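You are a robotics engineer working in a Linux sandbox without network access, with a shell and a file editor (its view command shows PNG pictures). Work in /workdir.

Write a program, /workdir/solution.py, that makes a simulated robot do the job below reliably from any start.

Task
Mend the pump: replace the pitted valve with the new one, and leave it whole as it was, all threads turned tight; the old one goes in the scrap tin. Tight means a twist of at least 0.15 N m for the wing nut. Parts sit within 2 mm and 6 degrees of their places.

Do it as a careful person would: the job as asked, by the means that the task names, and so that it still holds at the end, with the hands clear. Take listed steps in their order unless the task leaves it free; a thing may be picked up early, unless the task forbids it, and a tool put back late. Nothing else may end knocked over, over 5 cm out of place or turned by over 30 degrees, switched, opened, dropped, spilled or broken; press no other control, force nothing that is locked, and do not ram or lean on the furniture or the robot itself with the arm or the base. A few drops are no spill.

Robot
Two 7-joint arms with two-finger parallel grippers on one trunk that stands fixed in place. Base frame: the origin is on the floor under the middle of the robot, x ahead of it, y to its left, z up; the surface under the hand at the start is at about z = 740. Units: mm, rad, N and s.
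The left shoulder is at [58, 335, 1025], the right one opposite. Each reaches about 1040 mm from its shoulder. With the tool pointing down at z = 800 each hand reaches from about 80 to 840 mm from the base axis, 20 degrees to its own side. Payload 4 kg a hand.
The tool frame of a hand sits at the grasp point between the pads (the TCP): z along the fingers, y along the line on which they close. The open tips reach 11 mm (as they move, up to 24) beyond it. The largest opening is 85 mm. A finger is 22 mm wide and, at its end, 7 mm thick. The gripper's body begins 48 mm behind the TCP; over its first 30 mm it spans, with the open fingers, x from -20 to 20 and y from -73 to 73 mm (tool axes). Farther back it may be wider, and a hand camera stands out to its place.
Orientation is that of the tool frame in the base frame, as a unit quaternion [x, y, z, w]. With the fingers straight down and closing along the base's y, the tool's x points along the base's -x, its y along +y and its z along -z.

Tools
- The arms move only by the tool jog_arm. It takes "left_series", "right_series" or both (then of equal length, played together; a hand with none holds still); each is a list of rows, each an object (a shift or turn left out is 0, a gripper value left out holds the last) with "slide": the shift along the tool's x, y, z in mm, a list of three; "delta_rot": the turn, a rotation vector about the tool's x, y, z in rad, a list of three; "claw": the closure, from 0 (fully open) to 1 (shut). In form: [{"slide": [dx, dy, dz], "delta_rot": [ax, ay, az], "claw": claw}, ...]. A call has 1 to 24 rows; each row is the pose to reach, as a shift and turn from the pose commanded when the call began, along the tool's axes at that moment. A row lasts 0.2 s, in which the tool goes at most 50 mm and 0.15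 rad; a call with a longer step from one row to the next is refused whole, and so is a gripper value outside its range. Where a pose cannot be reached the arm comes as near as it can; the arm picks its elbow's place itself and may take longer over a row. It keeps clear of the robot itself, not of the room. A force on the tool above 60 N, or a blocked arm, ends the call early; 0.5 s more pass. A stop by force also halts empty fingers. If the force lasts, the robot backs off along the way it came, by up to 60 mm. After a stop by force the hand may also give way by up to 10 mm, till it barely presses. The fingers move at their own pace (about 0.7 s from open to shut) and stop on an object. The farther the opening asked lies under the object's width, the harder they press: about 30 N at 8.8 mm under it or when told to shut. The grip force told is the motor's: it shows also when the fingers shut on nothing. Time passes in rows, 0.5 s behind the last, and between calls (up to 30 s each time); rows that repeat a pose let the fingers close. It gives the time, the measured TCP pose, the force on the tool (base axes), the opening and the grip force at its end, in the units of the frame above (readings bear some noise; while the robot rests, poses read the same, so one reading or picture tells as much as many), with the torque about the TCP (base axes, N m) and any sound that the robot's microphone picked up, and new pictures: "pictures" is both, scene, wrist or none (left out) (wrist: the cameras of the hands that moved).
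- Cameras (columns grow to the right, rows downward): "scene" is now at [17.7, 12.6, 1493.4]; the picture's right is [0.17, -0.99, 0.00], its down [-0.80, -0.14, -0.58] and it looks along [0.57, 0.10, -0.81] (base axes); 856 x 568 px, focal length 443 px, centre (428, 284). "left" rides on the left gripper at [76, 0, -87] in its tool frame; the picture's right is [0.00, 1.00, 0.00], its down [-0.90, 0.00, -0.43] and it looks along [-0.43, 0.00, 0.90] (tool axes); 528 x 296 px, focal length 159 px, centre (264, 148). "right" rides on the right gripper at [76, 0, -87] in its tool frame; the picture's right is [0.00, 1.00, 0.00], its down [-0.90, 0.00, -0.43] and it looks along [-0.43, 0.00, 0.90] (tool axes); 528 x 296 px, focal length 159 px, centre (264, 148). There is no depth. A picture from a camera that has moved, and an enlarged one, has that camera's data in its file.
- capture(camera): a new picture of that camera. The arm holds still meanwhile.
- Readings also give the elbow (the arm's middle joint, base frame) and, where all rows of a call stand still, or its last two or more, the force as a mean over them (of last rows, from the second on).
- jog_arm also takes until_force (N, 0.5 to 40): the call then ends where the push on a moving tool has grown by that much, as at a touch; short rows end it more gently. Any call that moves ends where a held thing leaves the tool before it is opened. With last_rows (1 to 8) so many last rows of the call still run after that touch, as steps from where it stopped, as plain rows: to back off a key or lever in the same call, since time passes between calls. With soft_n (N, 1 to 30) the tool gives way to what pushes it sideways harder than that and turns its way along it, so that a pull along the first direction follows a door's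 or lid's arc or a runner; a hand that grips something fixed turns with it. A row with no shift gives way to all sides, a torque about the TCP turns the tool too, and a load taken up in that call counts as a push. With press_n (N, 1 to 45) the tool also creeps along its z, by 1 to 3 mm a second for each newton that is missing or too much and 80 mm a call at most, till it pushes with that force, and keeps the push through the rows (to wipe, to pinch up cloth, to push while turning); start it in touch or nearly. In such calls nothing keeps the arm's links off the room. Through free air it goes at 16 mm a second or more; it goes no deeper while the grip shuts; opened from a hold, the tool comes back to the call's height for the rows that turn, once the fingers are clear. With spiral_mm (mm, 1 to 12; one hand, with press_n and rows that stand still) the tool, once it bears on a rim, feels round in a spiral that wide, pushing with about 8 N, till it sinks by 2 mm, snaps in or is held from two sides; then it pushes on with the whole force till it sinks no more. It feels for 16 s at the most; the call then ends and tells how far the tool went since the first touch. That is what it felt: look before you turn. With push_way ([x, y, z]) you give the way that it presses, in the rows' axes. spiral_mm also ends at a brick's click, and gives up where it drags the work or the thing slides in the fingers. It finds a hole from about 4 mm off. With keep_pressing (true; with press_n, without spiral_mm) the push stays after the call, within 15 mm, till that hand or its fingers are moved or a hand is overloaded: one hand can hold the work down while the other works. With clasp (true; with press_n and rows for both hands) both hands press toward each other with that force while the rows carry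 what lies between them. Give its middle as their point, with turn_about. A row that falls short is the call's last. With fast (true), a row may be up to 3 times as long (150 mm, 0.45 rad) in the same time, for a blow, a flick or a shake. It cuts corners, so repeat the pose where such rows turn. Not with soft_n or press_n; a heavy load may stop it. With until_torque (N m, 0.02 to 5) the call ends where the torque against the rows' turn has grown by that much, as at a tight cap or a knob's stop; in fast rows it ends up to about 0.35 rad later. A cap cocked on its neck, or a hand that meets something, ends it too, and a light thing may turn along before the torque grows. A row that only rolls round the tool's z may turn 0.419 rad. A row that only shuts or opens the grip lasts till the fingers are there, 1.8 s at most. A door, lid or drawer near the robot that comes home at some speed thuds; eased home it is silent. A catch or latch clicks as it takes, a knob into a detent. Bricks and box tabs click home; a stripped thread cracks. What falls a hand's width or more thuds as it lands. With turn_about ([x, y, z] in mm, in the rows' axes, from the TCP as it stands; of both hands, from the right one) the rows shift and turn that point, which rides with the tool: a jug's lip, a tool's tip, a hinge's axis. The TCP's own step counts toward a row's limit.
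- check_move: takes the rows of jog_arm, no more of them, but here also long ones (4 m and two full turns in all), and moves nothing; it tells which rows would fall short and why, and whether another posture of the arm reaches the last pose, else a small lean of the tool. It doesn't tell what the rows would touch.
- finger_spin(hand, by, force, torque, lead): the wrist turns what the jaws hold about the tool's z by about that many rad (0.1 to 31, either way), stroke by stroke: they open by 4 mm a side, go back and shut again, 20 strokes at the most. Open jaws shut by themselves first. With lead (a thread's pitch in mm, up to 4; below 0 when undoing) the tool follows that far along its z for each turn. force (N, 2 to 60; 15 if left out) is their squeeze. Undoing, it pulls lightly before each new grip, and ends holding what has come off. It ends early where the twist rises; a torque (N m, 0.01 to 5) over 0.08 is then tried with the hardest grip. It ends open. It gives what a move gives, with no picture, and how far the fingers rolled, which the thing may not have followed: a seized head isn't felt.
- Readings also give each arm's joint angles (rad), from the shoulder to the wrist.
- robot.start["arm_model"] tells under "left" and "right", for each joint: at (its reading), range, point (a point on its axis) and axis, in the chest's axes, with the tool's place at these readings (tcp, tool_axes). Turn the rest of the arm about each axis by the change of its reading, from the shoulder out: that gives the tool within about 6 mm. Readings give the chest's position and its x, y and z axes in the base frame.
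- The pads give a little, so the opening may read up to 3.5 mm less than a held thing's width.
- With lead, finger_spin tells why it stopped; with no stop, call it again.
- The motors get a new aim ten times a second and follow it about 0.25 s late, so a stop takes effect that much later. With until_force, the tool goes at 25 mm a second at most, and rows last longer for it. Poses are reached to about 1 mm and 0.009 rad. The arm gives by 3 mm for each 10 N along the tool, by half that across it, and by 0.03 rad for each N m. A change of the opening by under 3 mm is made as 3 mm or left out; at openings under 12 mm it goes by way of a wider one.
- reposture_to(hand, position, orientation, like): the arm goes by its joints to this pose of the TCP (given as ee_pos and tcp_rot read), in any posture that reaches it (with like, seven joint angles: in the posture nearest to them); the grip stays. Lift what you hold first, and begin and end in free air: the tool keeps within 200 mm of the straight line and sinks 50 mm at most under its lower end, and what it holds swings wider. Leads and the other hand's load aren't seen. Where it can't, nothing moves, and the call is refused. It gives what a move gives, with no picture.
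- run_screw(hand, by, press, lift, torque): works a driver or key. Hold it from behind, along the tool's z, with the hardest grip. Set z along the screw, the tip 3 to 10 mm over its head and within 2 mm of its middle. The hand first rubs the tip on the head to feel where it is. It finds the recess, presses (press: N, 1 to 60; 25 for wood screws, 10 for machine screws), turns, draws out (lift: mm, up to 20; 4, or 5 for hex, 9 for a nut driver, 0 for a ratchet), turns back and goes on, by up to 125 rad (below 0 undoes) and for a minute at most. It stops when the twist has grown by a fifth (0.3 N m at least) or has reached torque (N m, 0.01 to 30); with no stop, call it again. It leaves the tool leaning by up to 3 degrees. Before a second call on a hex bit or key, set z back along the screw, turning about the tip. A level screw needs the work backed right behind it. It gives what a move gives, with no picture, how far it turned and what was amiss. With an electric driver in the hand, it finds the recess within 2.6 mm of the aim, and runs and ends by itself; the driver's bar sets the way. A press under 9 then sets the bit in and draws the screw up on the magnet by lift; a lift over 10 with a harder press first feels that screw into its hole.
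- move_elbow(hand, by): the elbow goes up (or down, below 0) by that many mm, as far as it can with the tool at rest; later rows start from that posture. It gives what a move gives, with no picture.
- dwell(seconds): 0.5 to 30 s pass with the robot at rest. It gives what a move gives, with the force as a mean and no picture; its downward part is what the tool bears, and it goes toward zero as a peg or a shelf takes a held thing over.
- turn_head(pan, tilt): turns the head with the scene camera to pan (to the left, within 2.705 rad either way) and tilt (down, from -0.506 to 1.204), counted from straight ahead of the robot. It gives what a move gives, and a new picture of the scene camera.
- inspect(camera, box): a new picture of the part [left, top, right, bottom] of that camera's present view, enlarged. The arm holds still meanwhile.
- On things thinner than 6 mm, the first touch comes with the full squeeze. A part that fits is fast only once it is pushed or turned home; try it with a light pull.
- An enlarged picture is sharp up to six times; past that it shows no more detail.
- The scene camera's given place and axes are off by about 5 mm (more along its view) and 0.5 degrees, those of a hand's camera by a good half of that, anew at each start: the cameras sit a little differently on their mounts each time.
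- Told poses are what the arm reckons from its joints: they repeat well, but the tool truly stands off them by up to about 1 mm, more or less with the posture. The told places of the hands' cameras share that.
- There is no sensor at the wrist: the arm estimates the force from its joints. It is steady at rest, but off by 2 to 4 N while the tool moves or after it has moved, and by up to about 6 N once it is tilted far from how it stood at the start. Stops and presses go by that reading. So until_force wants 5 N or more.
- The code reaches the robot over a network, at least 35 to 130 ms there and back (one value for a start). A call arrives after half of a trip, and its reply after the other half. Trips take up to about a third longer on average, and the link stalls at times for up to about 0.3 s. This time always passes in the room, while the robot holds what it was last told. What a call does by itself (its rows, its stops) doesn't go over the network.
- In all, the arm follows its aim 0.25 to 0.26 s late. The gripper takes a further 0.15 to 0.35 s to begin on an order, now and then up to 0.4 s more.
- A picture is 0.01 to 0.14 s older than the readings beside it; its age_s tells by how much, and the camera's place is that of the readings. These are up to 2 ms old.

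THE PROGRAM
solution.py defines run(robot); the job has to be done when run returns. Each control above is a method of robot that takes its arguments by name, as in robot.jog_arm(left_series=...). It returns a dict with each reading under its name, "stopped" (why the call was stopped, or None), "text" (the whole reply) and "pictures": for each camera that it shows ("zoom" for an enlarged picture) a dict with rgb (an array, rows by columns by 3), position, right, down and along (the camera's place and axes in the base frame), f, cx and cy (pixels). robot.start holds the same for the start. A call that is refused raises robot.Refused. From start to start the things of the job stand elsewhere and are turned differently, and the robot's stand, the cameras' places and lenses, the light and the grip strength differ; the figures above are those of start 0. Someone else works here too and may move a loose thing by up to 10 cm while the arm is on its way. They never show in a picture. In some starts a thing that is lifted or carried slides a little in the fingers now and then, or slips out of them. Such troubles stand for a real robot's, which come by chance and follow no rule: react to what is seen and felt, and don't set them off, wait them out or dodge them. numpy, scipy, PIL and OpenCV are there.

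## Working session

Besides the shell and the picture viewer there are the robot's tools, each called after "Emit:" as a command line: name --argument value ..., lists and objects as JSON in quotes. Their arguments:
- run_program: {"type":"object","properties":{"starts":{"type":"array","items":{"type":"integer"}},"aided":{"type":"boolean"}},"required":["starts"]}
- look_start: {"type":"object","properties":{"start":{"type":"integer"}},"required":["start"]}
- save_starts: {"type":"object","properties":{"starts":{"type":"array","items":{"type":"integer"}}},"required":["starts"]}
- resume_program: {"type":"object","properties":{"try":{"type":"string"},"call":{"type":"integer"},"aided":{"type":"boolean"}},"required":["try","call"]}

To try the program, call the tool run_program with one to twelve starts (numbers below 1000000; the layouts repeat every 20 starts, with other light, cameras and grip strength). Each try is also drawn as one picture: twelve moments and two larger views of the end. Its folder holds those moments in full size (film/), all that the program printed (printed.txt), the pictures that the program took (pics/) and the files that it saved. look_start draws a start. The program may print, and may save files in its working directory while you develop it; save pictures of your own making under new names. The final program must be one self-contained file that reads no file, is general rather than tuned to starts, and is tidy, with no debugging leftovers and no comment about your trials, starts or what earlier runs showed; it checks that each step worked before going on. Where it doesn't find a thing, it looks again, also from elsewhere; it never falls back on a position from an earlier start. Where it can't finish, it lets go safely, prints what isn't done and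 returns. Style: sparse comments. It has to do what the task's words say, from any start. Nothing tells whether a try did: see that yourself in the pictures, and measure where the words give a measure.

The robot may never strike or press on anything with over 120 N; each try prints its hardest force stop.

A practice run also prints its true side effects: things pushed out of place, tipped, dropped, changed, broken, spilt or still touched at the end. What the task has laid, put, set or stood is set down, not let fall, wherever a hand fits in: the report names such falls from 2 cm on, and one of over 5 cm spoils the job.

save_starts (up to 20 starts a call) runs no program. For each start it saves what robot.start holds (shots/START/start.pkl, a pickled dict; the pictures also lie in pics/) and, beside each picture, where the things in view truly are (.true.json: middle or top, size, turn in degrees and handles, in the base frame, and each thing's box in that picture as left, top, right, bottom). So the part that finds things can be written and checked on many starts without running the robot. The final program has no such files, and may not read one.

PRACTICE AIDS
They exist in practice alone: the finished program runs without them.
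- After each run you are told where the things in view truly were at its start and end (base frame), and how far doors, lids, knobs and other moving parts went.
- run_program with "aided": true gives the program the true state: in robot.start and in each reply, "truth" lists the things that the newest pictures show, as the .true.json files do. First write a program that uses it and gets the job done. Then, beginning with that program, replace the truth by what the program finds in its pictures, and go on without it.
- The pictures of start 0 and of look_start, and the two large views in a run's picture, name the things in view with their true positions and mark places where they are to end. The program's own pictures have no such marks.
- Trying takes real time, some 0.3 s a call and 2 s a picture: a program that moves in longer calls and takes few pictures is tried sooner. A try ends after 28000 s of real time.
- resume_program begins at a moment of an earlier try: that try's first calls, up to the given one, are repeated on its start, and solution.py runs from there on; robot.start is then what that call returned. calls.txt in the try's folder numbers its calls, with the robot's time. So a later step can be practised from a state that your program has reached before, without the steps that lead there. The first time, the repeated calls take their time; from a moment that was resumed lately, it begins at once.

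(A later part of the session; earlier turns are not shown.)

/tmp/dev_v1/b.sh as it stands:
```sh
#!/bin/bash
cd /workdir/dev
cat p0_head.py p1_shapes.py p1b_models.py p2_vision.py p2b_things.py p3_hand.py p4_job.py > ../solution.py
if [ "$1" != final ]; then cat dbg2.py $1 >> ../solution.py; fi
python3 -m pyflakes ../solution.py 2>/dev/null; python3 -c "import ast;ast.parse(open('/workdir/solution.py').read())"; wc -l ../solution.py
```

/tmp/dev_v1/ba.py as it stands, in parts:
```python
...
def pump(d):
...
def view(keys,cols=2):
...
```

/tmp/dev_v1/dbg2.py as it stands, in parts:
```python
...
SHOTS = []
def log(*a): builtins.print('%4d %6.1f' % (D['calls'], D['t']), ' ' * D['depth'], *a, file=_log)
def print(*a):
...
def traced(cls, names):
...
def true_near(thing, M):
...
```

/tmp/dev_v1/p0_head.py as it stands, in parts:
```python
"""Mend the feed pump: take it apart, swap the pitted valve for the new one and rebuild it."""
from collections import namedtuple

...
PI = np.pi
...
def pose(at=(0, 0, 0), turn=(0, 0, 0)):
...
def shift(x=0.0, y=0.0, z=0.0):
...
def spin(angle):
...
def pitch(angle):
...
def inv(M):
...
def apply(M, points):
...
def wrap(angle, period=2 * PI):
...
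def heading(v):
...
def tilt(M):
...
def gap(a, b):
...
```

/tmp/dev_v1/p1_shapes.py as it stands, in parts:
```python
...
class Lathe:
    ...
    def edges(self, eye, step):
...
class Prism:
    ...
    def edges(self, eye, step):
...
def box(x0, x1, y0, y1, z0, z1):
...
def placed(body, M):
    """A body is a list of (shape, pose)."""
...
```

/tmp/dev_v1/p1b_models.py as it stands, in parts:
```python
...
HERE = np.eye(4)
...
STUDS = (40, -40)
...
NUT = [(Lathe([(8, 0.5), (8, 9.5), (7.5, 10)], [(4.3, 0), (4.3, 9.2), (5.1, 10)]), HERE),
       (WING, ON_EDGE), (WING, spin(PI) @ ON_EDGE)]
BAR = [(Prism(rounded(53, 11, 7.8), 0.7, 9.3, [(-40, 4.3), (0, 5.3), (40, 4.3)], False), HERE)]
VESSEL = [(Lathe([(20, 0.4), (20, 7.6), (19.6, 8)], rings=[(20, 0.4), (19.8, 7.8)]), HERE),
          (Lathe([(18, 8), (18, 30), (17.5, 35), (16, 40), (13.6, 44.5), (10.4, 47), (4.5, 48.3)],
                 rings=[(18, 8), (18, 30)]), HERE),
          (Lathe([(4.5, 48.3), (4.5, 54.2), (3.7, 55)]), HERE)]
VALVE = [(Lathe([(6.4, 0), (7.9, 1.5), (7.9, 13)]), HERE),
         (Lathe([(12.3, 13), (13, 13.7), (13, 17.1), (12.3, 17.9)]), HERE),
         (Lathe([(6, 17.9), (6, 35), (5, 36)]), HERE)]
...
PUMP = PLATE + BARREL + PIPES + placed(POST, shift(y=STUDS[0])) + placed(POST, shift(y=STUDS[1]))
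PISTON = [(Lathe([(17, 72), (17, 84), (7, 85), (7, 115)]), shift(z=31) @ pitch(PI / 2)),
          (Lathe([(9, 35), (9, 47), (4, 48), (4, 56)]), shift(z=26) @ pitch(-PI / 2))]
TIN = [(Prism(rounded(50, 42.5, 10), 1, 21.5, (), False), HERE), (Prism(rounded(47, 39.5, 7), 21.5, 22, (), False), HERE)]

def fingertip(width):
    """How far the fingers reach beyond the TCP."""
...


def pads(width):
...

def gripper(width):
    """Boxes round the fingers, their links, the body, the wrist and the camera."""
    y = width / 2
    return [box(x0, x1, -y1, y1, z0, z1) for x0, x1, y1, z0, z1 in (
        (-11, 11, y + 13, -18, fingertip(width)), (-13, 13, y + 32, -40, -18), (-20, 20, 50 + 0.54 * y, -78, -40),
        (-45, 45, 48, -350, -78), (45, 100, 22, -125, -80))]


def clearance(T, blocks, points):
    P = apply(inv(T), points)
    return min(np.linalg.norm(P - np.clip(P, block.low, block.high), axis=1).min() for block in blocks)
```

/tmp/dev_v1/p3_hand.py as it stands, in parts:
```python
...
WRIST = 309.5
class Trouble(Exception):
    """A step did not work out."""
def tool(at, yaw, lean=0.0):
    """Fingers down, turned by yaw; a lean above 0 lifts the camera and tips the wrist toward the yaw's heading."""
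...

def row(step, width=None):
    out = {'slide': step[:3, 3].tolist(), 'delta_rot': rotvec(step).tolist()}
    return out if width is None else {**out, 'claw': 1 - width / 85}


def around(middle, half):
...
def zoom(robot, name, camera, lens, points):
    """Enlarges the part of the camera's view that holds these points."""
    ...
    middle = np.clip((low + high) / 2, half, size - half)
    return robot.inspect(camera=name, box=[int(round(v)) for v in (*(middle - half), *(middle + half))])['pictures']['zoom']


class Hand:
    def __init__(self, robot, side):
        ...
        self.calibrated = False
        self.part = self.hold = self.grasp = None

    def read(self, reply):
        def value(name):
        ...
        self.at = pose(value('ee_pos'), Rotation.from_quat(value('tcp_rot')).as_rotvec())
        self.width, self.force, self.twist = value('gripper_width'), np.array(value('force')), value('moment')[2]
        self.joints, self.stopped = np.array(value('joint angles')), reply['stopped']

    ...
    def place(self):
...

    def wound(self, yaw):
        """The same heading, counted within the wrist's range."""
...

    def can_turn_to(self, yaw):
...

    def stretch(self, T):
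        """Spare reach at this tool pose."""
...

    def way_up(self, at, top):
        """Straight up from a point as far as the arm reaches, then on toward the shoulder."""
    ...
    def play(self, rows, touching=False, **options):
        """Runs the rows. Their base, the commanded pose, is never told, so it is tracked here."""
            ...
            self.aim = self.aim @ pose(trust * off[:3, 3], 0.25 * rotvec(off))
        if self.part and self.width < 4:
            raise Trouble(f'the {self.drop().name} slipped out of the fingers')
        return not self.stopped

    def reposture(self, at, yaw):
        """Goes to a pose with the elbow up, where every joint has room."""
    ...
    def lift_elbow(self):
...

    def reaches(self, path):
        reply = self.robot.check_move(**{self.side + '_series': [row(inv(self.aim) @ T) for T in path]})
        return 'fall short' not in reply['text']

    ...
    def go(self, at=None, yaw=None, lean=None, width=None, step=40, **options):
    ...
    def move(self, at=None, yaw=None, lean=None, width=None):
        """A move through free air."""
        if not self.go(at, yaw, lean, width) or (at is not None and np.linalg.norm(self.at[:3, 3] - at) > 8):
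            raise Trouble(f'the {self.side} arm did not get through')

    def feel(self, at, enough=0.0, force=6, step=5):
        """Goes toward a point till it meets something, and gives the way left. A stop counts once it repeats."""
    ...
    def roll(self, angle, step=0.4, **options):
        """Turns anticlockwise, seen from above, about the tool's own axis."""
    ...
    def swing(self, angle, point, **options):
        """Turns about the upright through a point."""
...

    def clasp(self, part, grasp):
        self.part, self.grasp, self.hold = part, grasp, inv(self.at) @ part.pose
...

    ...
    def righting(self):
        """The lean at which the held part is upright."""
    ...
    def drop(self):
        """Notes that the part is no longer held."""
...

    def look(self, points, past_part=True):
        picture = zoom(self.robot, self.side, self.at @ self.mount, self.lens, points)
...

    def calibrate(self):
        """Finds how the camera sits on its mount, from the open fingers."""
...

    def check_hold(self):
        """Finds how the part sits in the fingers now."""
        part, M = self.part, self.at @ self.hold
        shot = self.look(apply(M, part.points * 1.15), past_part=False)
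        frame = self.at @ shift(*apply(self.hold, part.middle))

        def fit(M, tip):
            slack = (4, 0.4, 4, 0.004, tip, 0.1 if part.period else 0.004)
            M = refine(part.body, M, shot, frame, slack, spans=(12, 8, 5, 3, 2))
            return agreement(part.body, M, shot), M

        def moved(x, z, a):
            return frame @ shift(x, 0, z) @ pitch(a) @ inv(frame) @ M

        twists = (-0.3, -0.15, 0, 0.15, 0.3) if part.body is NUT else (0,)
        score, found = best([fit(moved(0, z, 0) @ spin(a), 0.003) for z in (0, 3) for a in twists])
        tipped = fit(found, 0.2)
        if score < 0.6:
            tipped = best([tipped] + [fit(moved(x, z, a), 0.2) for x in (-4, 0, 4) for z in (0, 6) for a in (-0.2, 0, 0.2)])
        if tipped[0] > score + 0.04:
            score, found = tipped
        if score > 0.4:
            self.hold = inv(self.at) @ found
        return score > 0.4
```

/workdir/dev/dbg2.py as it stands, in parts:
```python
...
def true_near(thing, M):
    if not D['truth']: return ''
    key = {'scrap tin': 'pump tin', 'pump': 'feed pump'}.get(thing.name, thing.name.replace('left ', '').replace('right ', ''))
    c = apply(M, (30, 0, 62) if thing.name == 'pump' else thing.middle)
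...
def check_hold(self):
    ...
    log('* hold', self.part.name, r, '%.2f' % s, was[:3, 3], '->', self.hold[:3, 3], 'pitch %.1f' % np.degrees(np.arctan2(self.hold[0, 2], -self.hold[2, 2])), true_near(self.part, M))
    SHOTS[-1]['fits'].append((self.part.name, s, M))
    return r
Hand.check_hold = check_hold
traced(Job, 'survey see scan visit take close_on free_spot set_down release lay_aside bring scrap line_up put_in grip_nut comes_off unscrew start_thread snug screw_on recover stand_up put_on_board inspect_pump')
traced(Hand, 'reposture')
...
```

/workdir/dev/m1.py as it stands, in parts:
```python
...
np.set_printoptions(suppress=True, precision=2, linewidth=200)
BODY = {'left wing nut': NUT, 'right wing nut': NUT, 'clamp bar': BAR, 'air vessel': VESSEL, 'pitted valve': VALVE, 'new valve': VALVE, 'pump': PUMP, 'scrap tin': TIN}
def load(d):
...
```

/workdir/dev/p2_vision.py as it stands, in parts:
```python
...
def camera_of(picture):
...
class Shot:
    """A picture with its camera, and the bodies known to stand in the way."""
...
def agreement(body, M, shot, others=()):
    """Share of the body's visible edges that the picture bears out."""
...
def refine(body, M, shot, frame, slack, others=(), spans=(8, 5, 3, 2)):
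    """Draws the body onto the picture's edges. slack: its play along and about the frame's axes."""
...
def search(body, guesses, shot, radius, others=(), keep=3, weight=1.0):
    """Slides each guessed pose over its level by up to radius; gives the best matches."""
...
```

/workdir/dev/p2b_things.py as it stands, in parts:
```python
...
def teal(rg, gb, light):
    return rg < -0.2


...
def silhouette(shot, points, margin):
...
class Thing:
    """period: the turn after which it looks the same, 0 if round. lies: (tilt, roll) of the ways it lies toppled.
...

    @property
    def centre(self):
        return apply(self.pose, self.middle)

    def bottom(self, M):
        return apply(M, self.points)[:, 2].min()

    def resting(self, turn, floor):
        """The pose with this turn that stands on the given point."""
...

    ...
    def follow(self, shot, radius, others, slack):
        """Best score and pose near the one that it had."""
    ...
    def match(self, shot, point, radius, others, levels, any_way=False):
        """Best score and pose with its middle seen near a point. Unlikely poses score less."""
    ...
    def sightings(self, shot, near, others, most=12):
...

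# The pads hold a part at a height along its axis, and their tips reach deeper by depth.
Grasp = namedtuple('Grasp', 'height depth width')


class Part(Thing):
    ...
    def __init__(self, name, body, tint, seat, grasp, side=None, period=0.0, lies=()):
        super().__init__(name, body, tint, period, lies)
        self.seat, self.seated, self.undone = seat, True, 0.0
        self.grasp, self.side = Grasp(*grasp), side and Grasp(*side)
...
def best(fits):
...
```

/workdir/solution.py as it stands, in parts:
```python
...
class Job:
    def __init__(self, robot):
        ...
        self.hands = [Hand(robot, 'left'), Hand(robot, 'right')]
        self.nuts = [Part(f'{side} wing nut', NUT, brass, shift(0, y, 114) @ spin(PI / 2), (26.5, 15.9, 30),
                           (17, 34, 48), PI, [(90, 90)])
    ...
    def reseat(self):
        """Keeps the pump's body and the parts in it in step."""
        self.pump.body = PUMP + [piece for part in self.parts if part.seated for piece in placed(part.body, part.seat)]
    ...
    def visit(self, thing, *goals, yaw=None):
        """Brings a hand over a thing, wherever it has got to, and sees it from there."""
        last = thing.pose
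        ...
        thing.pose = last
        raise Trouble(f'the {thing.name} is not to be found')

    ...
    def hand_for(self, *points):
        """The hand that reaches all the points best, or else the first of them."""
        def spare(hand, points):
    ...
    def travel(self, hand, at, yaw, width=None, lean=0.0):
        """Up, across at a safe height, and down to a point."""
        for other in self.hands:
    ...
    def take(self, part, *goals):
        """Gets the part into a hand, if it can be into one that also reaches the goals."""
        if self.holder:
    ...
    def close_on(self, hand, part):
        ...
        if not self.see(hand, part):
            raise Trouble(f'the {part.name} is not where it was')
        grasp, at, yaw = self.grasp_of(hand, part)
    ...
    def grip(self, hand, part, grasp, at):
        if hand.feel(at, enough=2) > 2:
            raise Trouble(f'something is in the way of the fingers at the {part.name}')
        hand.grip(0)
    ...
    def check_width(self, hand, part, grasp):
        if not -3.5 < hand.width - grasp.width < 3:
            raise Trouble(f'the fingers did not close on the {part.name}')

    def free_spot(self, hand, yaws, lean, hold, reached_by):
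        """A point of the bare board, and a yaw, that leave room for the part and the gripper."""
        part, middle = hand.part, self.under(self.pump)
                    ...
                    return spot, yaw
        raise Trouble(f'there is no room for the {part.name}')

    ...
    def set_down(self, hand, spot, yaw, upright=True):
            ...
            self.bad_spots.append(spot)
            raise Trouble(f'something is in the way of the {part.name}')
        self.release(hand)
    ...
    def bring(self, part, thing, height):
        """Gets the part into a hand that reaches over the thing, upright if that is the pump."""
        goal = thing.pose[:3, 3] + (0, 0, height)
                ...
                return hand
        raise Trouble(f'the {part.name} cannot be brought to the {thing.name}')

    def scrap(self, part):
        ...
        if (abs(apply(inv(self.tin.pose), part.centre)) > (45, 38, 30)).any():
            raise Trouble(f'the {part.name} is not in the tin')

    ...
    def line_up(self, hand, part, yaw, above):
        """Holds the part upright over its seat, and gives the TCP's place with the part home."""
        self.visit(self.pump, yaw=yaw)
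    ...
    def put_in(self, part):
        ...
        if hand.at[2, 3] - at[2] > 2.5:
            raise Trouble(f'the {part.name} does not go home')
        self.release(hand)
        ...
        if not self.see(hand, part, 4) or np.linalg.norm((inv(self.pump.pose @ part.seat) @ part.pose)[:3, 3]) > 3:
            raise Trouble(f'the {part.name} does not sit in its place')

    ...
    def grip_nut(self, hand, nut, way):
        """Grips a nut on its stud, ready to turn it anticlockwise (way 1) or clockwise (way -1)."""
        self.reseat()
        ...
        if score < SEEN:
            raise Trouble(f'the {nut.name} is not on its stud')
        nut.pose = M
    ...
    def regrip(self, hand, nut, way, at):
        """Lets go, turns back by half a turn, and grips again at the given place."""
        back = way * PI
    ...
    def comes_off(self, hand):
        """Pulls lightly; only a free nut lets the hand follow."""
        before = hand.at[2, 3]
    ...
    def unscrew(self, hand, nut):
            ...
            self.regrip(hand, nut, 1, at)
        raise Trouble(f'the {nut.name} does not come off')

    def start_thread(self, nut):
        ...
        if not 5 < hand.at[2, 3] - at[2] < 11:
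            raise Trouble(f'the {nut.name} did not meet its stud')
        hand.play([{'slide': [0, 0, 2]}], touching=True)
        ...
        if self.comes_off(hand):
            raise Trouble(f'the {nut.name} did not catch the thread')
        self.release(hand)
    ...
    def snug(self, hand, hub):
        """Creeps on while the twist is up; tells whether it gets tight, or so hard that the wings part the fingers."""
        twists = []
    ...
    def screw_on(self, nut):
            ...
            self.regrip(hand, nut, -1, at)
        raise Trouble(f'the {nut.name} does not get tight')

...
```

View /workdir/start0/pics/000_scene.png

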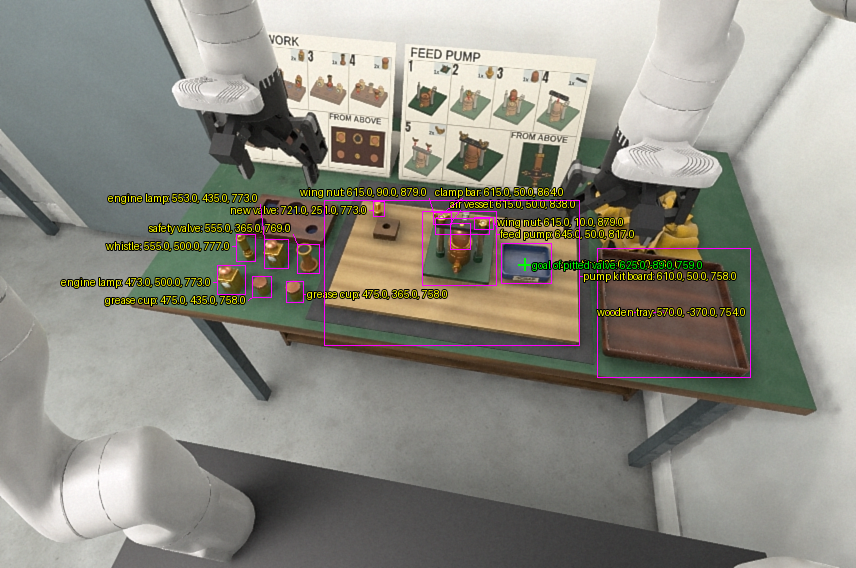

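```bash
cd /workdir/dev && python3 - <<'EOF'
import re
s = open('p1b_models.py').read()
i = s.index('def gripper(width):')
s = s[:i].rstrip() + '''


def gripper(width):
    """Boxes round the fingers as they open from this width, their links, the body, the wrist and the camera."""
    y, tip = width / 2, fingertip(width)
    out = y + PLAY / 2
    fingers = [box(-x, x, *sorted((side * y, side * y1)), z0, z1) for side in (-1, 1) for x, y1, z0, z1 in (
        (11, out + 7, -18, tip), (8, out + 15, -18, tip - 8), (13, out + 32, -40, -18))]
    body = 50 + 0.54 * out
    return fingers + [box(-20, 20, -body, body, -78, -40), box(-45, 45, -48, 48, -350, -78),
                      box(45, 100, -22, 22, -125, -80)]


def skeleton(blocks):
    return np.vstack([block.edges(None, 8)[:, :3] for block in blocks])


def clearance(T, blocks, points):
    P = apply(inv(T), points)
    return min(np.linalg.norm(P - np.clip(P, block.low, block.high), axis=1).min() for block in blocks)


'''
s = s.replace('''def fingertip(width):''', '''PLAY = 16  # how much wider than a part the fingers open


def fingertip(width):''')
open('p1b_models.py', 'w').write(s)

s = open('p2b_things.py').read()
s = s.replace('''# The pads hold a part at a height along its axis, and their tips reach deeper by depth.
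Grasp = namedtuple('Grasp', 'height depth width')
''', '''class Grasp(namedtuple('Grasp', 'height depth width')):
    """The pads hold a part at a height along its axis, and their tips reach deeper by depth."""

    @property
    def tcp(self):
        return self.height + fingertip(self.width) - self.depth
''')
s = s.replace("self.seat, self.seated, self.undone = seat, True, 0.0", "self.seat, self.seated = seat, True\n        self.threaded, self.undone = body is NUT, 0.0")
open('p2b_things.py', 'w').write(s)

s = open('p3_hand.py').read()
s = s.replace('''def row(step''', '''def righting(hold):
    """The lean at which a part that is held so stands upright."""
    return np.arctan2(hold[0, 2], -hold[2, 2])


def row(step''')
s = s.replace("        self.part = self.hold = self.grasp = None\n", "        self.part, self.hold, self.span, self.square = None, HERE, 0.0, False\n")
s = s.replace('''        self.width, self.force, self.twist = value('gripper_width'), np.array(value('force')), value('moment')[2]
''', '''        self.width, self.squeeze, self.twist = value('gripper_width'), value('grasp_force'), value('moment')[2]
''')
s = s.replace('''    def wound(self, yaw):''', '''    @property
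    def away(self):
        return gap(self.place, self.home) > 10

    def wound(self, yaw):''')
s = s.replace('''    def stretch(self, T):''', '''    def yaws(self, lean=0.0, first=0.0):
        """Headings all round, but none at which the hand would point back at the robot."""
        every = self.wound(first + np.arange(16) * PI / 8)
        return [yaw for yaw in every if self.can_turn_to(yaw) and np.cos(yaw) * np.sign(lean) < 0.1]

    def stretch(self, T):''')
s = s.replace('''        if self.part and self.width < 4:
            raise Trouble(f'the {self.drop().name} slipped out of the fingers')
''', '''        self.square &= abs(self.width - self.span) < 4
        if self.part and (self.width < 1 or 'left the tool' in str(self.stopped)):
            part, self.part = self.part, None
            raise Trouble(f'the {part.name} slipped out of the fingers')
''')
s = s.replace('''    def reaches(self, path):
        reply = self.robot.check_move(**{self.side + '_series': [row(inv(self.aim) @ T) for T in path]})
''', '''    def reaches(self, at, yaw, lean, top):
        """Whether the arm gets to a leaning pose by way of a height."""
        high = self.way_up(at, top)[1]
        path = [tool(self.place + (high - self.place) * k, self.yaw + (yaw - self.yaw) * k)
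                for k in np.linspace(0.2, 1, 5)]
        path += [tool(high, yaw, lean / 2), tool(high, yaw, lean), tool(at, yaw, lean)]
        reply = self.robot.check_move(**{self.side + '_series': [row(inv(self.aim) @ T) for T in path]})
''')
s = s.replace('''        if not self.go(at, yaw, lean, width) or (at is not None and np.linalg.norm(self.at[:3, 3] - at) > 8):
''', '''        through = self.go(at, yaw, lean, width, step=25 if self.part else 40)
        if not through or (at is not None and np.linalg.norm(self.at[:3, 3] - at) > 8):
''')
i, j = s.index('    def clasp('), s.index('    def look(')
s = s[:i] + '''    def clasp(self, part, square):
        """Notes that the part is held. A square grip centres it and sets it parallel to the pads."""
        hold = inv(self.at) @ part.pose
        if square:
            turn = pitch(PI - righting(hold))
            turn = turn @ spin(round(heading((inv(turn) @ hold)[:3, 0]) / (PI / 2)) * PI / 2)
            hold = pose(apply(hold, part.middle) * (1, 0, 1)) @ turn @ pose(-part.middle)
        self.part, self.hold, self.span, self.square = part, hold, self.width, square
        part.pose, part.seated, part.threaded = None, False, False

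    def release(self):
        part, self.part = self.part, None
        part.pose = self.at @ self.hold
        self.grip(min(self.width + PLAY, 85))

''' + s[j:]
i = s.index('    def check_hold(')
s = s[:i] + '''    def check_hold(self):
        """Finds how a part in a square grip sits in the fingers now."""
        part, M = self.part, self.at @ self.hold
        shot = self.look(apply(M, part.points * 1.15), past_part=False)
        frame = self.at @ shift(*apply(self.hold, part.middle))

        def fit(M, tip):
            slack = (4, 0.4, 4, 0.004, tip, 0.1 if part.period else 0.004)
            M = refine(part.body, M, shot, frame, slack, spans=(12, 8, 5, 3, 2))
            return agreement(part.body, M, shot), M

        def moved(x, z, a):
            return frame @ shift(x, 0, z) @ pitch(a) @ inv(frame) @ M

        twists = (-0.3, -0.15, 0, 0.15, 0.3) if part.body is NUT else (0,)
        score, found = best([fit(moved(0, z, 0) @ spin(a), 0.003) for z in (0, 3) for a in twists])
        askew = [fit(found, 0.2)]
        if score < 0.6:
            askew += [fit(moved(x, z, a), 0.2) for x in (-4, 0, 4) for z in (0, 6, 12)
                      for a in (-0.4, -0.2, 0, 0.2, 0.4)]
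        if best(askew)[0] > score + 0.04:
            score, found = best(askew)
        self.square = score > 0.4
        if self.square:
            self.hold = inv(self.at) @ found
        return self.square


'''
open('p3_hand.py', 'w').write(s)
EOF
cat > p4_job.py <<'EOF'
# ---------------------------------------------------------------- the job

BOARD = 755.0
TRAVEL = 185
THREAD = 1.25 / (2 * PI)
SEEN, SURE = 0.45, 0.62
TIGHT = 0.75  # as read, which includes the wrist's own friction
SLANT = -PI / 4
RIGHTABLE = (-0.6, 1.35)
NUT_OPENING = 44

# Only a square pick fixes how the part sits in the fingers; any other just fetches it out of a corner.
Pick = namedtuple('Pick', 'at yaw lean width square')


def rightable(hold):
    return RIGHTABLE[0] < righting(hold) < RIGHTABLE[1]


def standing_lean(hold):
    return float(np.clip(righting(hold), -0.6, 1.15))


class Job:
    def __init__(self, robot):
        self.robot = robot
        self.hands = [Hand(robot, 'left'), Hand(robot, 'right')]
        self.nuts = [Part(f'{side} wing nut', NUT, brass, shift(0, y, 114) @ spin(PI / 2), (6.5, 3.8, 15.9),
                          (17, 4, 34), PI, [(119, 90), (90, 90)]) for side, y in zip(('left', 'right'), STUDS)]
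        self.bar = Part('clamp bar', BAR, black, shift(z=104) @ spin(PI / 2), (6, 3.6, 21.9), period=PI)
        self.vessel = Part('air vessel', VESSEL, copper, shift(z=56), (22, 8.5, 36), (22, 9.7, 36), lies=[(95, 0)])
        self.old, self.new = (Part(name, VALVE, tint, shift(z=43), (28, 5.8, 12), (15.5, 7, 26), 0, [(111, 0), (68, 0)])
                              for name, tint in (('pitted valve', teal), ('new valve', brass)))
        self.new.seated = False
        self.parts = self.nuts + [self.bar, self.vessel, self.old, self.new]
        self.pump = Thing('pump', PUMP + PISTON, copper, 2 * PI, share=0.03, rise=1.5)
        self.pump.focus = np.array([(x, y, z) for x in (-35, 35) for y in (-52, 52) for z in (30, 125)])
        self.tin = Thing('scrap tin', TIN, blue, PI, share=0.5, rise=0)
        self.middle = np.array([570, 0, BOARD])
        self.scene_error = np.zeros(3)
        self.first_table = self.first_board = None
        self.bad_spots, self.bad_picks, self.troubled = [], [], False

    # ------------------------------------------------------------ what is where

    @property
    def holder(self):
        return next((hand for hand in self.hands if hand.part), None)

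    @property
    def floor(self):
        return self.middle[2]

    def reseat(self):
        """Keeps the pump's body and the parts in it in step."""
        self.pump.body = PUMP + [piece for part in self.parts if part.seated for piece in placed(part.body, part.seat)]
        for part in self.parts:
            if part.seated and self.pump.pose is not None:
                part.pose = self.pump.pose @ part.seat

    def note(self, thing, M):
        thing.pose = M
        if thing is self.pump:
            self.reseat()
        elif thing in self.parts:
            off = inv(self.pump.pose @ thing.seat) @ M
            thing.seated = (np.hypot(*off[:2, 3]) < 3 and -3 < off[2, 3] < (12 if thing in self.nuts else 3)
                            and tilt(off) < 0.15 and (thing is not self.bar or abs(off[1, 0]) < 0.1))

    def others(self, thing):
        bodies = [(part.body, part.pose) for part in self.parts
                  if part is not thing and not (thing is self.pump and part.seated)]
        bodies.append((PISTON if thing is self.pump else PUMP + PISTON, self.pump.pose))
        return [piece for body, M in bodies if M is not None for piece in placed(body, M)]

    def obstacles(self, but=None):
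        return np.vstack([apply(thing.pose, thing.points) for thing in self.parts + [self.pump, self.tin]
                          if thing is not but and thing.pose is not None])

    def levels(self, thing):
        """Heights on which the thing may rest about where it is: the pump, its plate, the board or the table."""
        if thing not in self.parts:
            return [self.floor]
        if thing.centre[2] > self.floor + 45:
            return thing.bottom(thing.pose) + np.array([-25, 0, 12])
        off_plate = (abs(apply(inv(self.pump.pose), thing.centre)[:2] - (30, 0)) - (85, 70)).max()
        return self.floor + np.array([10] if off_plate < -15 else [0, 10] if off_plate < 25 else [0, -13])

    def overview(self, middle, half):
        lens = self.robot.start['pictures']['scene']
        corners = middle + np.array([(x * half[0], y * half[1], 0) for x in (-1, 1) for y in (-1, 1)])
        picture = zoom(self.robot, 'scene', camera_of(lens), lens, corners)
        return Shot(picture, pose(-self.scene_error) @ camera_of(picture))

    def table_view(self):
        self.withdraw()
        return self.overview(np.array([570, 0, BOARD]), (280, 420))

    def board_view(self):
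        return self.overview(self.middle, (200, 330))

    def examine(self, hand, thing, radius, any_way=False):
        """Best score and pose about where the thing should be."""
        self.reseat()
        sway = 0.1 if tilt(thing.pose) > 0.12 else 0
        if not sway:
            thing.pose = pose(thing.pose[:3, 3]) @ spin(heading(thing.pose[:3, 0]))
        focus = apply(thing.pose, thing.focus)
        shot, others = hand.look(np.vstack([focus + d for d in around(0, radius)])), self.others(thing)
        slack = (4, 4, min(thing.rise, 2), sway, sway, 0.1 if thing.period or sway else 0)
        score, M = thing.follow(shot, radius, others, slack)
        if score < SURE and not thing.seated:
            return best([(score, M), thing.match(shot, thing.centre, radius + 10, others, self.levels(thing), any_way)])
        return score, M

    def see(self, hand, thing, radius=8):
        """Corrects the thing's pose, if it is still about there."""
        score, M = self.examine(hand, thing, radius)
        if score > SEEN or (thing is self.pump and score > 0.35 and gap(M[:3, 3], thing.pose[:3, 3]) < 4):
            self.note(thing, M)
            return True
        thing.seated = False
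        return False

    def hover(self, point, *goals, yaw=0.0):
        """Brings a hand over a point, short of the cards behind the board. A held part is kept out of the view."""
        over = np.array([min(point[0], self.middle[0] + 170), point[1], self.floor + TRAVEL])
        hand = self.holder or self.hand_for(over, *goals)
        yaw = hand.across if yaw is None else yaw
        aside = apply(spin(yaw), (0, 45 if hand.part else 0, 0))
        over += min(aside, -aside, key=lambda d: gap(over + d, hand.shoulder))
        self.travel(hand, hand.way_up(over, over[2])[1], yaw, None if hand.part else 56)
        return hand

    def hover_over(self, thing, *goals, yaw=None):
        if thing is self.pump:
            return self.hover(thing.pose[:3, 3], *goals, yaw=yaw)
        return self.hover(thing.centre, *goals)

    def visit(self, thing, *goals, yaw=None):
        """Brings a hand over a thing, wherever it has got to, and sees it from there."""
        for lost in (thing.pose is None, True):
            if lost:
                self.find(thing)
            hand = self.hover_over(thing, *goals, yaw=yaw)
            if self.see(hand, thing, 15):
                return hand
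        raise Trouble(f'the {thing.name} is not to be made out')

    # ------------------------------------------------------------ searching

    def changes(self, part):
        """Poses of a part where its tint has turned up since the start, and in its seat."""
        shot = self.table_view()
        changed = np.linalg.norm(cv2.GaussianBlur(shot.lab - self.first_table.lab, (0, 0), 1.0), axis=2) > 8
        changed &= part.tint(*shot.hues)
        for other in self.parts:
            for M in (self.pump.pose @ other.seat, None if other is part else other.pose):
                if M is not None:
                    changed &= ~silhouette(shot, apply(M, other.points), 4)
        seeds = [seed for seed in part.seeds(shot, changed, self.floor)
                 if -230 < seed[0] - self.middle[0] < 310 and abs(seed[1]) < 620]
        return [pose(seed - part.middle) for seed in seeds[:4]] + [self.pump.pose @ part.seat]

    def likenesses(self, thing, shot, near, most):
        """Poses on or by the board that look like the thing. Farther out stand other fittings."""
        found = thing.sightings(shot, near, self.others(thing), 3 * most)
        return [M for _, M in found if thing not in self.parts or abs(M[1, 3] - self.middle[1]) < 300][:most]

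    def clues(self, thing):
        """Lists of poses that the thing may have, from ever more places."""
        if thing in self.parts:
            yield self.changes(thing)
        yield self.likenesses(thing, self.table_view(), self.middle, 4)
        for x, y in ((130, 0), (60, 160), (60, -160), (-90, 100), (-90, -100), (190, 160), (190, -160)):
            near = self.middle + (x, y, 0)
            yield self.likenesses(thing, self.hover(near).look(around(near, 140)), near, 2)

    def find(self, thing):
        last = thing.pose if thing is self.pump else None
        thing.pose, thing.seated = last, False
        for clues in self.clues(thing):
            fits = [(0.0, HERE)]
            for M in clues:
                if best(fits)[0] < SURE:
                    fits.append(self.follow_up(thing, M))
            if best(fits)[0] > SEEN:
                return self.note(thing, best(fits)[1])
        raise Trouble(f'the {thing.name} is not to be found')

    def follow_up(self, thing, clue):
        last, thing.pose = thing.pose, clue
        try:
            score, M = self.examine(self.hover_over(thing), thing, 18, any_way=True)
        finally:
            thing.pose = last
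        twins = [part for part in self.parts if part is not thing and part.body is thing.body and part.pose is not None]
        return score * all(np.linalg.norm(twin.centre - apply(M, thing.middle)) > 10 for twin in twins), M

    def survey(self):
        for hand in self.hands:
            for k in range(3):
                if not hand.calibrated:
                    hand.reposture(hand.home, (0.6 + 0.9 * k) * hand.sign)
                    hand.move(hand.home, width=85 - 15 * k)
                    hand.calibrate()
        self.reseat()
        self.visit(self.pump)
        self.middle = self.pump.pose[:3, 3].copy()
        self.first_table, self.first_board = self.table_view(), self.board_view()
        shot = self.first_board
        score, M = self.pump.follow(shot, 25, self.others(self.pump), (8, 8, 0, 0, 0, 0.02))
        if score > 0.4:
            self.scene_error += M[:3, 3] - self.middle
            shot.camera = pose(self.middle - M[:3, 3]) @ shot.camera
        for thing in (self.tin, self.new):
            found = thing.sightings(shot, self.middle, self.others(thing))
            thing.pose = found[0][1] if found else None
        self.visit(self.new)

    # ------------------------------------------------------------ getting about

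    def hand_for(self, *points):
        """The hand that reaches all the points best, or else the first of them."""
        def spare(hand):
            return min(hand.stretch(tool(point, 0)) for point in points)
        if max(map(spare, self.hands)) < 0:
            points = points[:1]
        return max(self.hands, key=lambda hand: spare(hand) + 25 * (spare(hand) > 10 and hand.away))

    def rise(self, hand):
        for point in hand.way_up(hand.place, self.floor + TRAVEL):
            if point[2] > hand.place[2] + 2:
                hand.move(point)
        if abs(hand.lean) > 0.3:
            hand.move(lean=0)
        if hand.cramped:
            hand.move(hand.way_up(hand.place, self.floor + TRAVEL + 70)[1])
            hand.reposture(hand.place, hand.yaw)
        hand.lift_elbow()

    def withdraw(self, but=None):
        for hand in self.hands:
            if hand is not but and hand.away:
                self.rise(hand)
                hand.move(hand.home, 0.6 * hand.sign)

    def travel(self, hand, at, yaw, width=None, lean=0.0):
        """Up, across at a safe height, and down to a point."""
        self.withdraw(but=hand)
        if gap(at, hand.place) > 15 or abs(yaw - hand.yaw) > 0.2 or abs(lean - hand.lean) > 0.2:
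            self.rise(hand)
            low, high = hand.way_up(at, self.floor + TRAVEL)
            hand.move(high, yaw, 0, width)
            if abs(lean) > 0.2:
                hand.move(lean=lean)
            elif gap(low, high) > 2:
                hand.move(low)
            if np.linalg.norm(hand.place - at) < 2:
                return
        hand.move(at, yaw, lean, width)

    # ------------------------------------------------------------ taking

    def picks(self, hand, part):
        """All ways to take a loose part, each with how awkward it is."""
        M, points = part.pose, apply(part.pose, part.points)
        first = heading(M[:3, 0] if part.period and not part.lying else M[:3, 2])
        liked = 0.0 if part.centre[0] > self.middle[0] + 60 else hand.across
        for lean, shy in product((0, 0.35, 0.7, -0.35, -0.55, SLANT), (0, 4)):
            for yaw in hand.yaws(lean, first):
                frame = tool(part.centre, yaw, lean)
                closing = abs(frame[:3, 1] @ M[:3, :3])
                square = closing[2] < 0.25 and (not part.period or closing[0 if part.lying else 1] > 0.95)
                if square:
                    height, depth, width = part.side if part.lying else part.grasp
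                    contact = apply(M, (0, 0, height))
                    cost = 10 * closing[2] + 10 * (part is not self.old and not rightable(inv(frame) @ M))
                else:
                    x, y, _ = apply(inv(frame), points).T
                    y = y[abs(x) < 11]
                    depth, width, contact = 8, np.ptp(y), apply(frame, (0, (y.max() + y.min()) / 2, 0))
                    cost = 16 + 3 * abs(np.sin(2 * (yaw - first)))
                # The pads' lowest corner is drawn in toward the contact till it clears the floor.
                corner = np.array([-8 * np.sign(lean), 0, depth])
                under = -frame[2, :3] @ corner
                spare = min(under, contact[2] - points[:, 2].min() - 0.7) - shy
                if spare > 1 and width + PLAY < 85:
                    at = contact + frame[:3, :3] @ ((spare / under - 1) * corner + (0, 0, depth - fingertip(width)))
                    cost += 20 * sum(gap(at, bad.at) < 15 and abs(wrap(yaw - bad.yaw, PI)) < 0.5
                                     for bad in self.bad_picks)
                    yield cost + abs(yaw - liked) + 8 * abs(lean) + shy, Pick(at, yaw, lean, width, square)

    def best_pick(self, hand, part):
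        if part.seated:
            yaw = hand.wound(heading(self.pump.pose[:3, 0]) + hand.across)
            return Pick(apply(part.pose, (0, 0, part.grasp.tcp)), yaw, 0.0, part.grasp.width, True)
        points = np.vstack([self.obstacles(but=part) - (0, 0, z) for z in (0, 15, 30, 60)])
        points = points[points[:, 2] > part.bottom(part.pose) - 5]
        cards = max(apply(part.pose, part.points)[:, 0].max() + 3, self.middle[0] + 240)
        rated = []
        for cost, pick in sorted(self.picks(hand, part), key=lambda p: p[0]):
            T, blocks = tool(*pick[:3]), gripper(pick.width)
            if hand.stretch(T) > 0 and sum(rating < cost - 6 for rating, _ in rated) < 6:
                x, _, z = apply(T, skeleton(blocks)).T
                room = min(clearance(T, blocks, points), (cards + 0.3 * (z - z.min()) - x).min(), 12)
                if room > 1:
                    rated.append((cost - room / 2 + 8 * (room < 3), pick))
        for _, pick in sorted(rated, key=lambda r: r[0]):
            if not pick.lean or hand.reaches(*pick[:3], self.floor + TRAVEL):
                return pick
        raise Trouble(f'the fingers cannot get at the {part.name}')

    def take(self, part, *goals):
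        """Gets the part into a hand, if it can be into one that also reaches the goals."""
        if self.holder:
            return self.holder
        hand = None if part.seated else self.visit(part, *goals)
        if part.seated:
            hand = self.visit(self.pump, *goals)
        if part.seated and part in self.nuts:
            self.unscrew(hand, part)
        else:
            self.close_on(hand, part)
        self.lift(hand)
        return hand

    def lift(self, hand):
        start, part = hand.place, hand.part
        if hand.feel(start + (0, 0, 25), force=15) > 5 and hand.stopped and part:
            hand.go(start, step=5, touching=True)
            hand.release()
            raise Trouble(f'the {part.name} does not come up')
        self.rise(hand)

    def close_on(self, hand, part):
        at, yaw, lean, width, _ = self.best_pick(hand, part)
        self.travel(hand, np.append(at[:2], max(at[2] + 35, self.floor + 85)), yaw, width + PLAY, lean)
        if not self.see(hand, part):
            raise Trouble(f'the {part.name} is not where it was')
        pick = at, yaw, lean, width, square = self.best_pick(hand, part)
        self.travel(hand, np.append(at[:2], max(at[2] + 30, hand.place[2])), yaw, width + PLAY, lean)
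        try:
            self.grip(hand, part, at, width, square)
        except Trouble:
            self.bad_picks.append(pick)
            raise
        hand.clasp(part, square)

    def grip(self, hand, part, at, width, square=True):
        if hand.feel(at, enough=2) > (4 if part.lying else 2):
            raise Trouble(f'something is in the way of the fingers at the {part.name}')
        hand.grip(0)
        self.check_width(hand, part, width, square)

    def check_width(self, hand, part, width, square=True):
        if not (width - 3.5 < hand.width < width + 3 if square else 1.5 < hand.width < width + 6):
            raise Trouble(f'the fingers did not close on the {part.name}')

    # ------------------------------------------------------------ setting down

    def free_spot(self, hand, lean, hold, reached_by):
        """A point of the bare board, and a yaw, that leave room for the part and the gripper."""
        part, blocks, points = hand.part, gripper(hand.span), self.obstacles()
        held = np.vstack([apply(hold, part.points), skeleton(blocks)])
        taken = self.bad_spots + [other.centre for other in self.parts if other.pose is not None and not other.seated]
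        for shot, margin in ((self.board_view(), 14), (self.first_board, 14), (self.first_board, 5)):
            grid, room = free_floor(shot, self.middle)
            grid, found = grid.reshape(-1, 3), []
            effort = np.linalg.norm(grid - self.middle, axis=1) + 0.6 * np.maximum(self.middle[0] - grid[:, 0], 0)
            for yaw in hand.yaws(lean) if abs(lean) > 0.2 else [hand.across]:
                T = part.resting(tool((0, 0, 0), yaw, lean) @ hold, np.zeros(3)) @ inv(hold)
                outline = apply(T, held)
                spare = room_for(outline[outline[:, 2] < 2.5 * margin], room).ravel()
                span = np.linalg.norm(grid + apply(T, (0, 0, -WRIST)) - hand.shoulder, axis=1)
                cost = effort - 8 * np.minimum(spare, 16) + 2 * np.maximum(420 - span, 0)
                cost[(spare < margin / 2) | (span < 340)] = np.inf
                for k in np.argsort(cost)[:np.isfinite(cost).sum()]:
                    there = pose(grid[k]) @ T
                    if (all(gap(grid[k], point) > 40 + 2 * margin for point in taken)
                            and all(arm.stretch(shift(z=100) @ there) > 15 for arm in reached_by)
                            and clearance(there, blocks, points) > margin):
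                        found.append((cost[k], yaw, grid[k], there[:3, 3]))
                        break
            for _, yaw, spot, at in sorted(found, key=lambda f: f[0]):
                if abs(lean) <= 0.2 or hand.reaches(at, yaw, lean, self.floor + TRAVEL):
                    return spot, yaw
        raise Trouble(f'there is no room for the {part.name}')

    def set_down(self, hand, spot, yaw, lean=None):
        """Lowers the held part onto a point, upright unless a lean is given, and tells whether it is seen there."""
        part = hand.part

        def landing():
            slope = standing_lean(hand.hold) if lean is None else lean
            return (part.resting(tool((0, 0, 0), yaw, slope) @ hand.hold, spot) @ inv(hand.hold))[:3, 3], slope

        at, slope = landing()
        self.travel(hand, at + (0, 0, 55), yaw, lean=slope)
        doubt = 5 if hand.square and hand.check_hold() else 20
        at, slope = landing()
        hand.move(at + (0, 0, 40), yaw, slope)
        if hand.feel(at - (0, 0, doubt + 3), enough=doubt + 6, step=4) > 2 * doubt + 3:
            self.bad_spots.append(spot)
            raise Trouble(f'something is in the way of the {part.name}')
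        self.let_go(hand)
        return self.see(hand, part)

    def let_go(self, hand):
        hand.release()
        hand.move(hand.place + (0, 0, 50))

    def put_on_board(self, hand, reached_by):
        """Stands the held part on the board. One that is held too far askew is laid ready to be taken at a slant."""
        part, angle = hand.part, righting(hand.hold)
        if hand.square and (rightable(hand.hold) or not part.side):
            return self.set_down(hand, *self.free_spot(hand, standing_lean(hand.hold), hand.hold, reached_by))
        if not hand.square or abs(angle) > 2.6:
            lean = 0.6 * np.sign(angle) * hand.square
            return self.set_down(hand, *self.free_spot(hand, lean, hand.hold, reached_by), lean)
        height, depth, width = part.side
        hold = shift(z=fingertip(width) - depth) @ pitch(PI - tilt(part.rests[1]) - SLANT) @ shift(z=-height)
        spot, yaw = self.free_spot(hand, SLANT, hold @ spin(PI / 2), [hand])
        return self.set_down(hand, spot, yaw if angle > 0 else hand.wound(yaw + PI), 0.0)

    def lay_aside(self, part):
        for _ in range(5):
            hand = self.take(part)
            if self.put_on_board(hand, [hand]) and tilt(part.pose) < 0.2:
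                return
        raise Trouble(f'the {part.name} does not stand on the board')

    def make_ready(self, part):
        if part.pose is None or part.lying:
            self.lay_aside(part)

    def bring(self, part, thing, height):
        """Gets the part into a hand that reaches over the thing, upright if that is the pump."""
        goal = thing.pose[:3, 3] + (0, 0, height)
        for _ in range(6):
            hand = self.take(part, goal)
            if thing is self.pump and not (hand.square and abs(righting(hand.hold)) < 0.2):
                self.put_on_board(hand, [hand])
            elif hand.stretch(tool(goal, 0)) < 0:
                hand.square &= abs(righting(hand.hold)) < 0.2
                self.put_on_board(hand, self.hands)
            else:
                return hand
        raise Trouble(f'the {part.name} cannot be brought to the {thing.name}')

    def scrap(self, part):
        if self.tin.pose is None:
            self.visit(self.tin)
        hand = self.bring(part, self.tin, 100)
        self.visit(self.tin)
        upright = hand.square and abs(righting(hand.hold)) < 0.4
        if not self.set_down(hand, self.tin.pose[:3, 3] + (0, 0, 3), 0.0, None if upright else 0.0):
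            self.visit(part)
        self.visit(self.tin)
        if (abs(apply(inv(self.tin.pose), part.centre)) > (45, 38, 30)).any():
            raise Trouble(f'the {part.name} is not in the tin')

    # ------------------------------------------------------------ putting together

    def line_up(self, hand, part, yaw, above):
        """Holds the part upright over its seat, and gives the TCP's place with the part home."""
        self.visit(self.pump, yaw=yaw)
        if not (hand.square and hand.check_hold() and abs(righting(hand.hold)) < 0.2):
            raise Trouble(f'the {part.name} has shifted in the fingers')
        seat, lean = self.pump.pose @ part.seat, righting(hand.hold)
        if part is self.bar:
            yaw = hand.wound(yaw + heading(seat[:3, 0]) - heading((tool((0, 0, 0), yaw) @ hand.hold)[:3, 0]))
        at = seat[:3, 3] - apply(tool((0, 0, 0), yaw, lean), hand.hold[:3, 3])
        hand.move(np.append(at[:2], max(hand.place[2], at[2] + above)), yaw, lean)
        hand.move(at + (0, 0, above), yaw, lean)
        return at

    def put_in(self, part):
        hand = self.bring(part, self.pump, TRAVEL)
        at = self.line_up(hand, part, hand.across, 28)
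        hand.feel(at - (0, 0, 7), enough=9, step=3)
        for radius, (x, y) in product((0.6, 1.2, 2.0, 3.0), ((1, 0), (-1, 1), (-1, -1), (1, -1), (0, 1))):
            if hand.at[2, 3] - at[2] > 2:
                hand.play([{'slide': [radius * x, radius * y, 0]}] * 2, touching=True, press_n=8)
                hand.aim[2, 3] = hand.at[2, 3]
        if not -5 < hand.at[2, 3] - at[2] < 2.5:
            raise Trouble(f'the {part.name} does not go home')
        self.let_go(hand)
        part.seated = True
        if not (self.see(hand, part, 4) and part.seated):
            raise Trouble(f'the {part.name} does not sit in its place')

    # ------------------------------------------------------------ wing nuts

    def see_nut(self, hand, nut):
        """Finds from close by how a nut sits on its stud."""
        self.reseat()
        seat, others = self.pump.pose @ nut.seat, self.others(nut)
        self.travel(hand, apply(seat, (0, 0, nut.grasp.tcp + 35)), hand.across, NUT_OPENING)
        shot = hand.look(around(apply(seat, nut.middle), 26))
        guesses = [seat @ shift(z=z) @ spin(a) for z in (0, 4, 8) for a in np.arange(0, PI, 0.2)]
        score, M = best([(0.0, HERE)] + [nut.fit(M, shot, others, (1, 1, 2, 0, 0, 0.2))
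                                         for M in search(NUT, guesses, shot, 2, others, 5)])
        if score < SEEN:
            nut.seated = nut.threaded = False
            raise Trouble(f'the {nut.name} is not on its stud')
        nut.pose, nut.undone = M, M[2, 3] - seat[2, 3]

    def grip_nut(self, hand, nut, way):
        """Grips a nut on its stud, ready to turn it anticlockwise (way 1) or clockwise (way -1)."""
        self.see_nut(hand, nut)
        start = hand.mid_yaw - way * (PI / 2 - 0.4)
        at = apply(nut.pose, (0, 0, nut.grasp.tcp))
        hand.move(np.append(at[:2], hand.place[2]), start + wrap(heading(nut.pose[:3, 0]) - start, PI))
        self.grip(hand, nut, at, nut.grasp.width)

    def regrip(self, hand, nut, way, at):
        """Lets go, turns back by half a turn, and grips again at the given place."""
        back = way * PI
        rows = [{'delta_rot': [0, 0, a], 'claw': 1 - NUT_OPENING / 85} for a in np.linspace(0, back, 9)]
        step = inv(hand.aim) @ tool(at, hand.yaw - back)
        rows.append({'slide': step[:3, 3].tolist(), 'delta_rot': [0, 0, back]})
        hand.play(rows + [{**rows[-1], 'claw': 1}], touching=True)
        self.check_width(hand, nut, nut.grasp.width)

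    def comes_off(self, hand):
        """Pulls lightly; only a free nut lets the hand follow."""
        before = hand.at[2, 3]
        hand.play([{'slide': [0, 0, -4]}], touching=True)
        if hand.at[2, 3] - before > 2.6:
            return True
        hand.play([{'slide': [0, 0, 4]}], touching=True)
        return False

    def unscrew(self, hand, nut):
        self.grip_nut(hand, nut, 1)
        at = hand.place
        for _ in range(24):
            angle = hand.mid_yaw + PI / 2 - hand.yaw
            hand.roll(angle)
            nut.undone += THREAD * angle
            at[2] += THREAD * angle
            if nut.undone > 5 and self.comes_off(hand):
                nut.pose = tool(hand.at[:3, 3], hand.yaw) @ inv(tool((0, 0, nut.grasp.tcp), 0))
                return hand.clasp(nut, True)
            self.regrip(hand, nut, 1, at)
        raise Trouble(f'the {nut.name} does not come off')

    def start_thread(self, nut):
        hand = self.bring(nut, self.pump, TRAVEL)
        at = self.line_up(hand, nut, hand.mid_yaw + PI / 2 + 1.1, 16)
        hand.feel(at + (0, 0, 3), enough=7, step=2)
        if not 5 < hand.at[2, 3] - at[2] < 11:
            raise Trouble(f'the {nut.name} did not meet its stud')
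        hand.play([{'slide': [0, 0, 2]}], touching=True)
        hand.swing(hand.mid_yaw - PI / 2 - hand.yaw, apply(hand.aim, hand.hold[:3, 3]))
        hand.play([{'slide': [0, 0, -1]}], touching=True)
        if self.comes_off(hand):
            raise Trouble(f'the {nut.name} did not catch the thread')
        self.let_go(hand)
        nut.seated = nut.threaded = True
        return hand

    def snug(self, hand, nut):
        """Creeps on while the twist is up; tells whether it gets tight, or so hard that the wings part the fingers."""
        twists = []
        while len(twists) < 20 and hand.can_turn_to(hand.yaw) and (len(twists) < 4 or max(twists[-4:]) > 0.36):
            hand.roll(-0.04)
            twists.append(hand.twist)
            if len(twists) > 1 and min(twists[-2:]) >= (TIGHT if hand.width < nut.grasp.width + 1 else TIGHT / 2):
                return True
        return False

    def run_down(self, hand, nut):
        at, end = hand.place, hand.mid_yaw - PI / 2
        for _ in range(24):
            start = hand.yaw
            for _ in range(12):
                if hand.yaw > end + 0.05:
                    free = hand.roll(end - hand.yaw, 0.4 if nut.undone > 2.5 else 0.2, until_torque=0.35)
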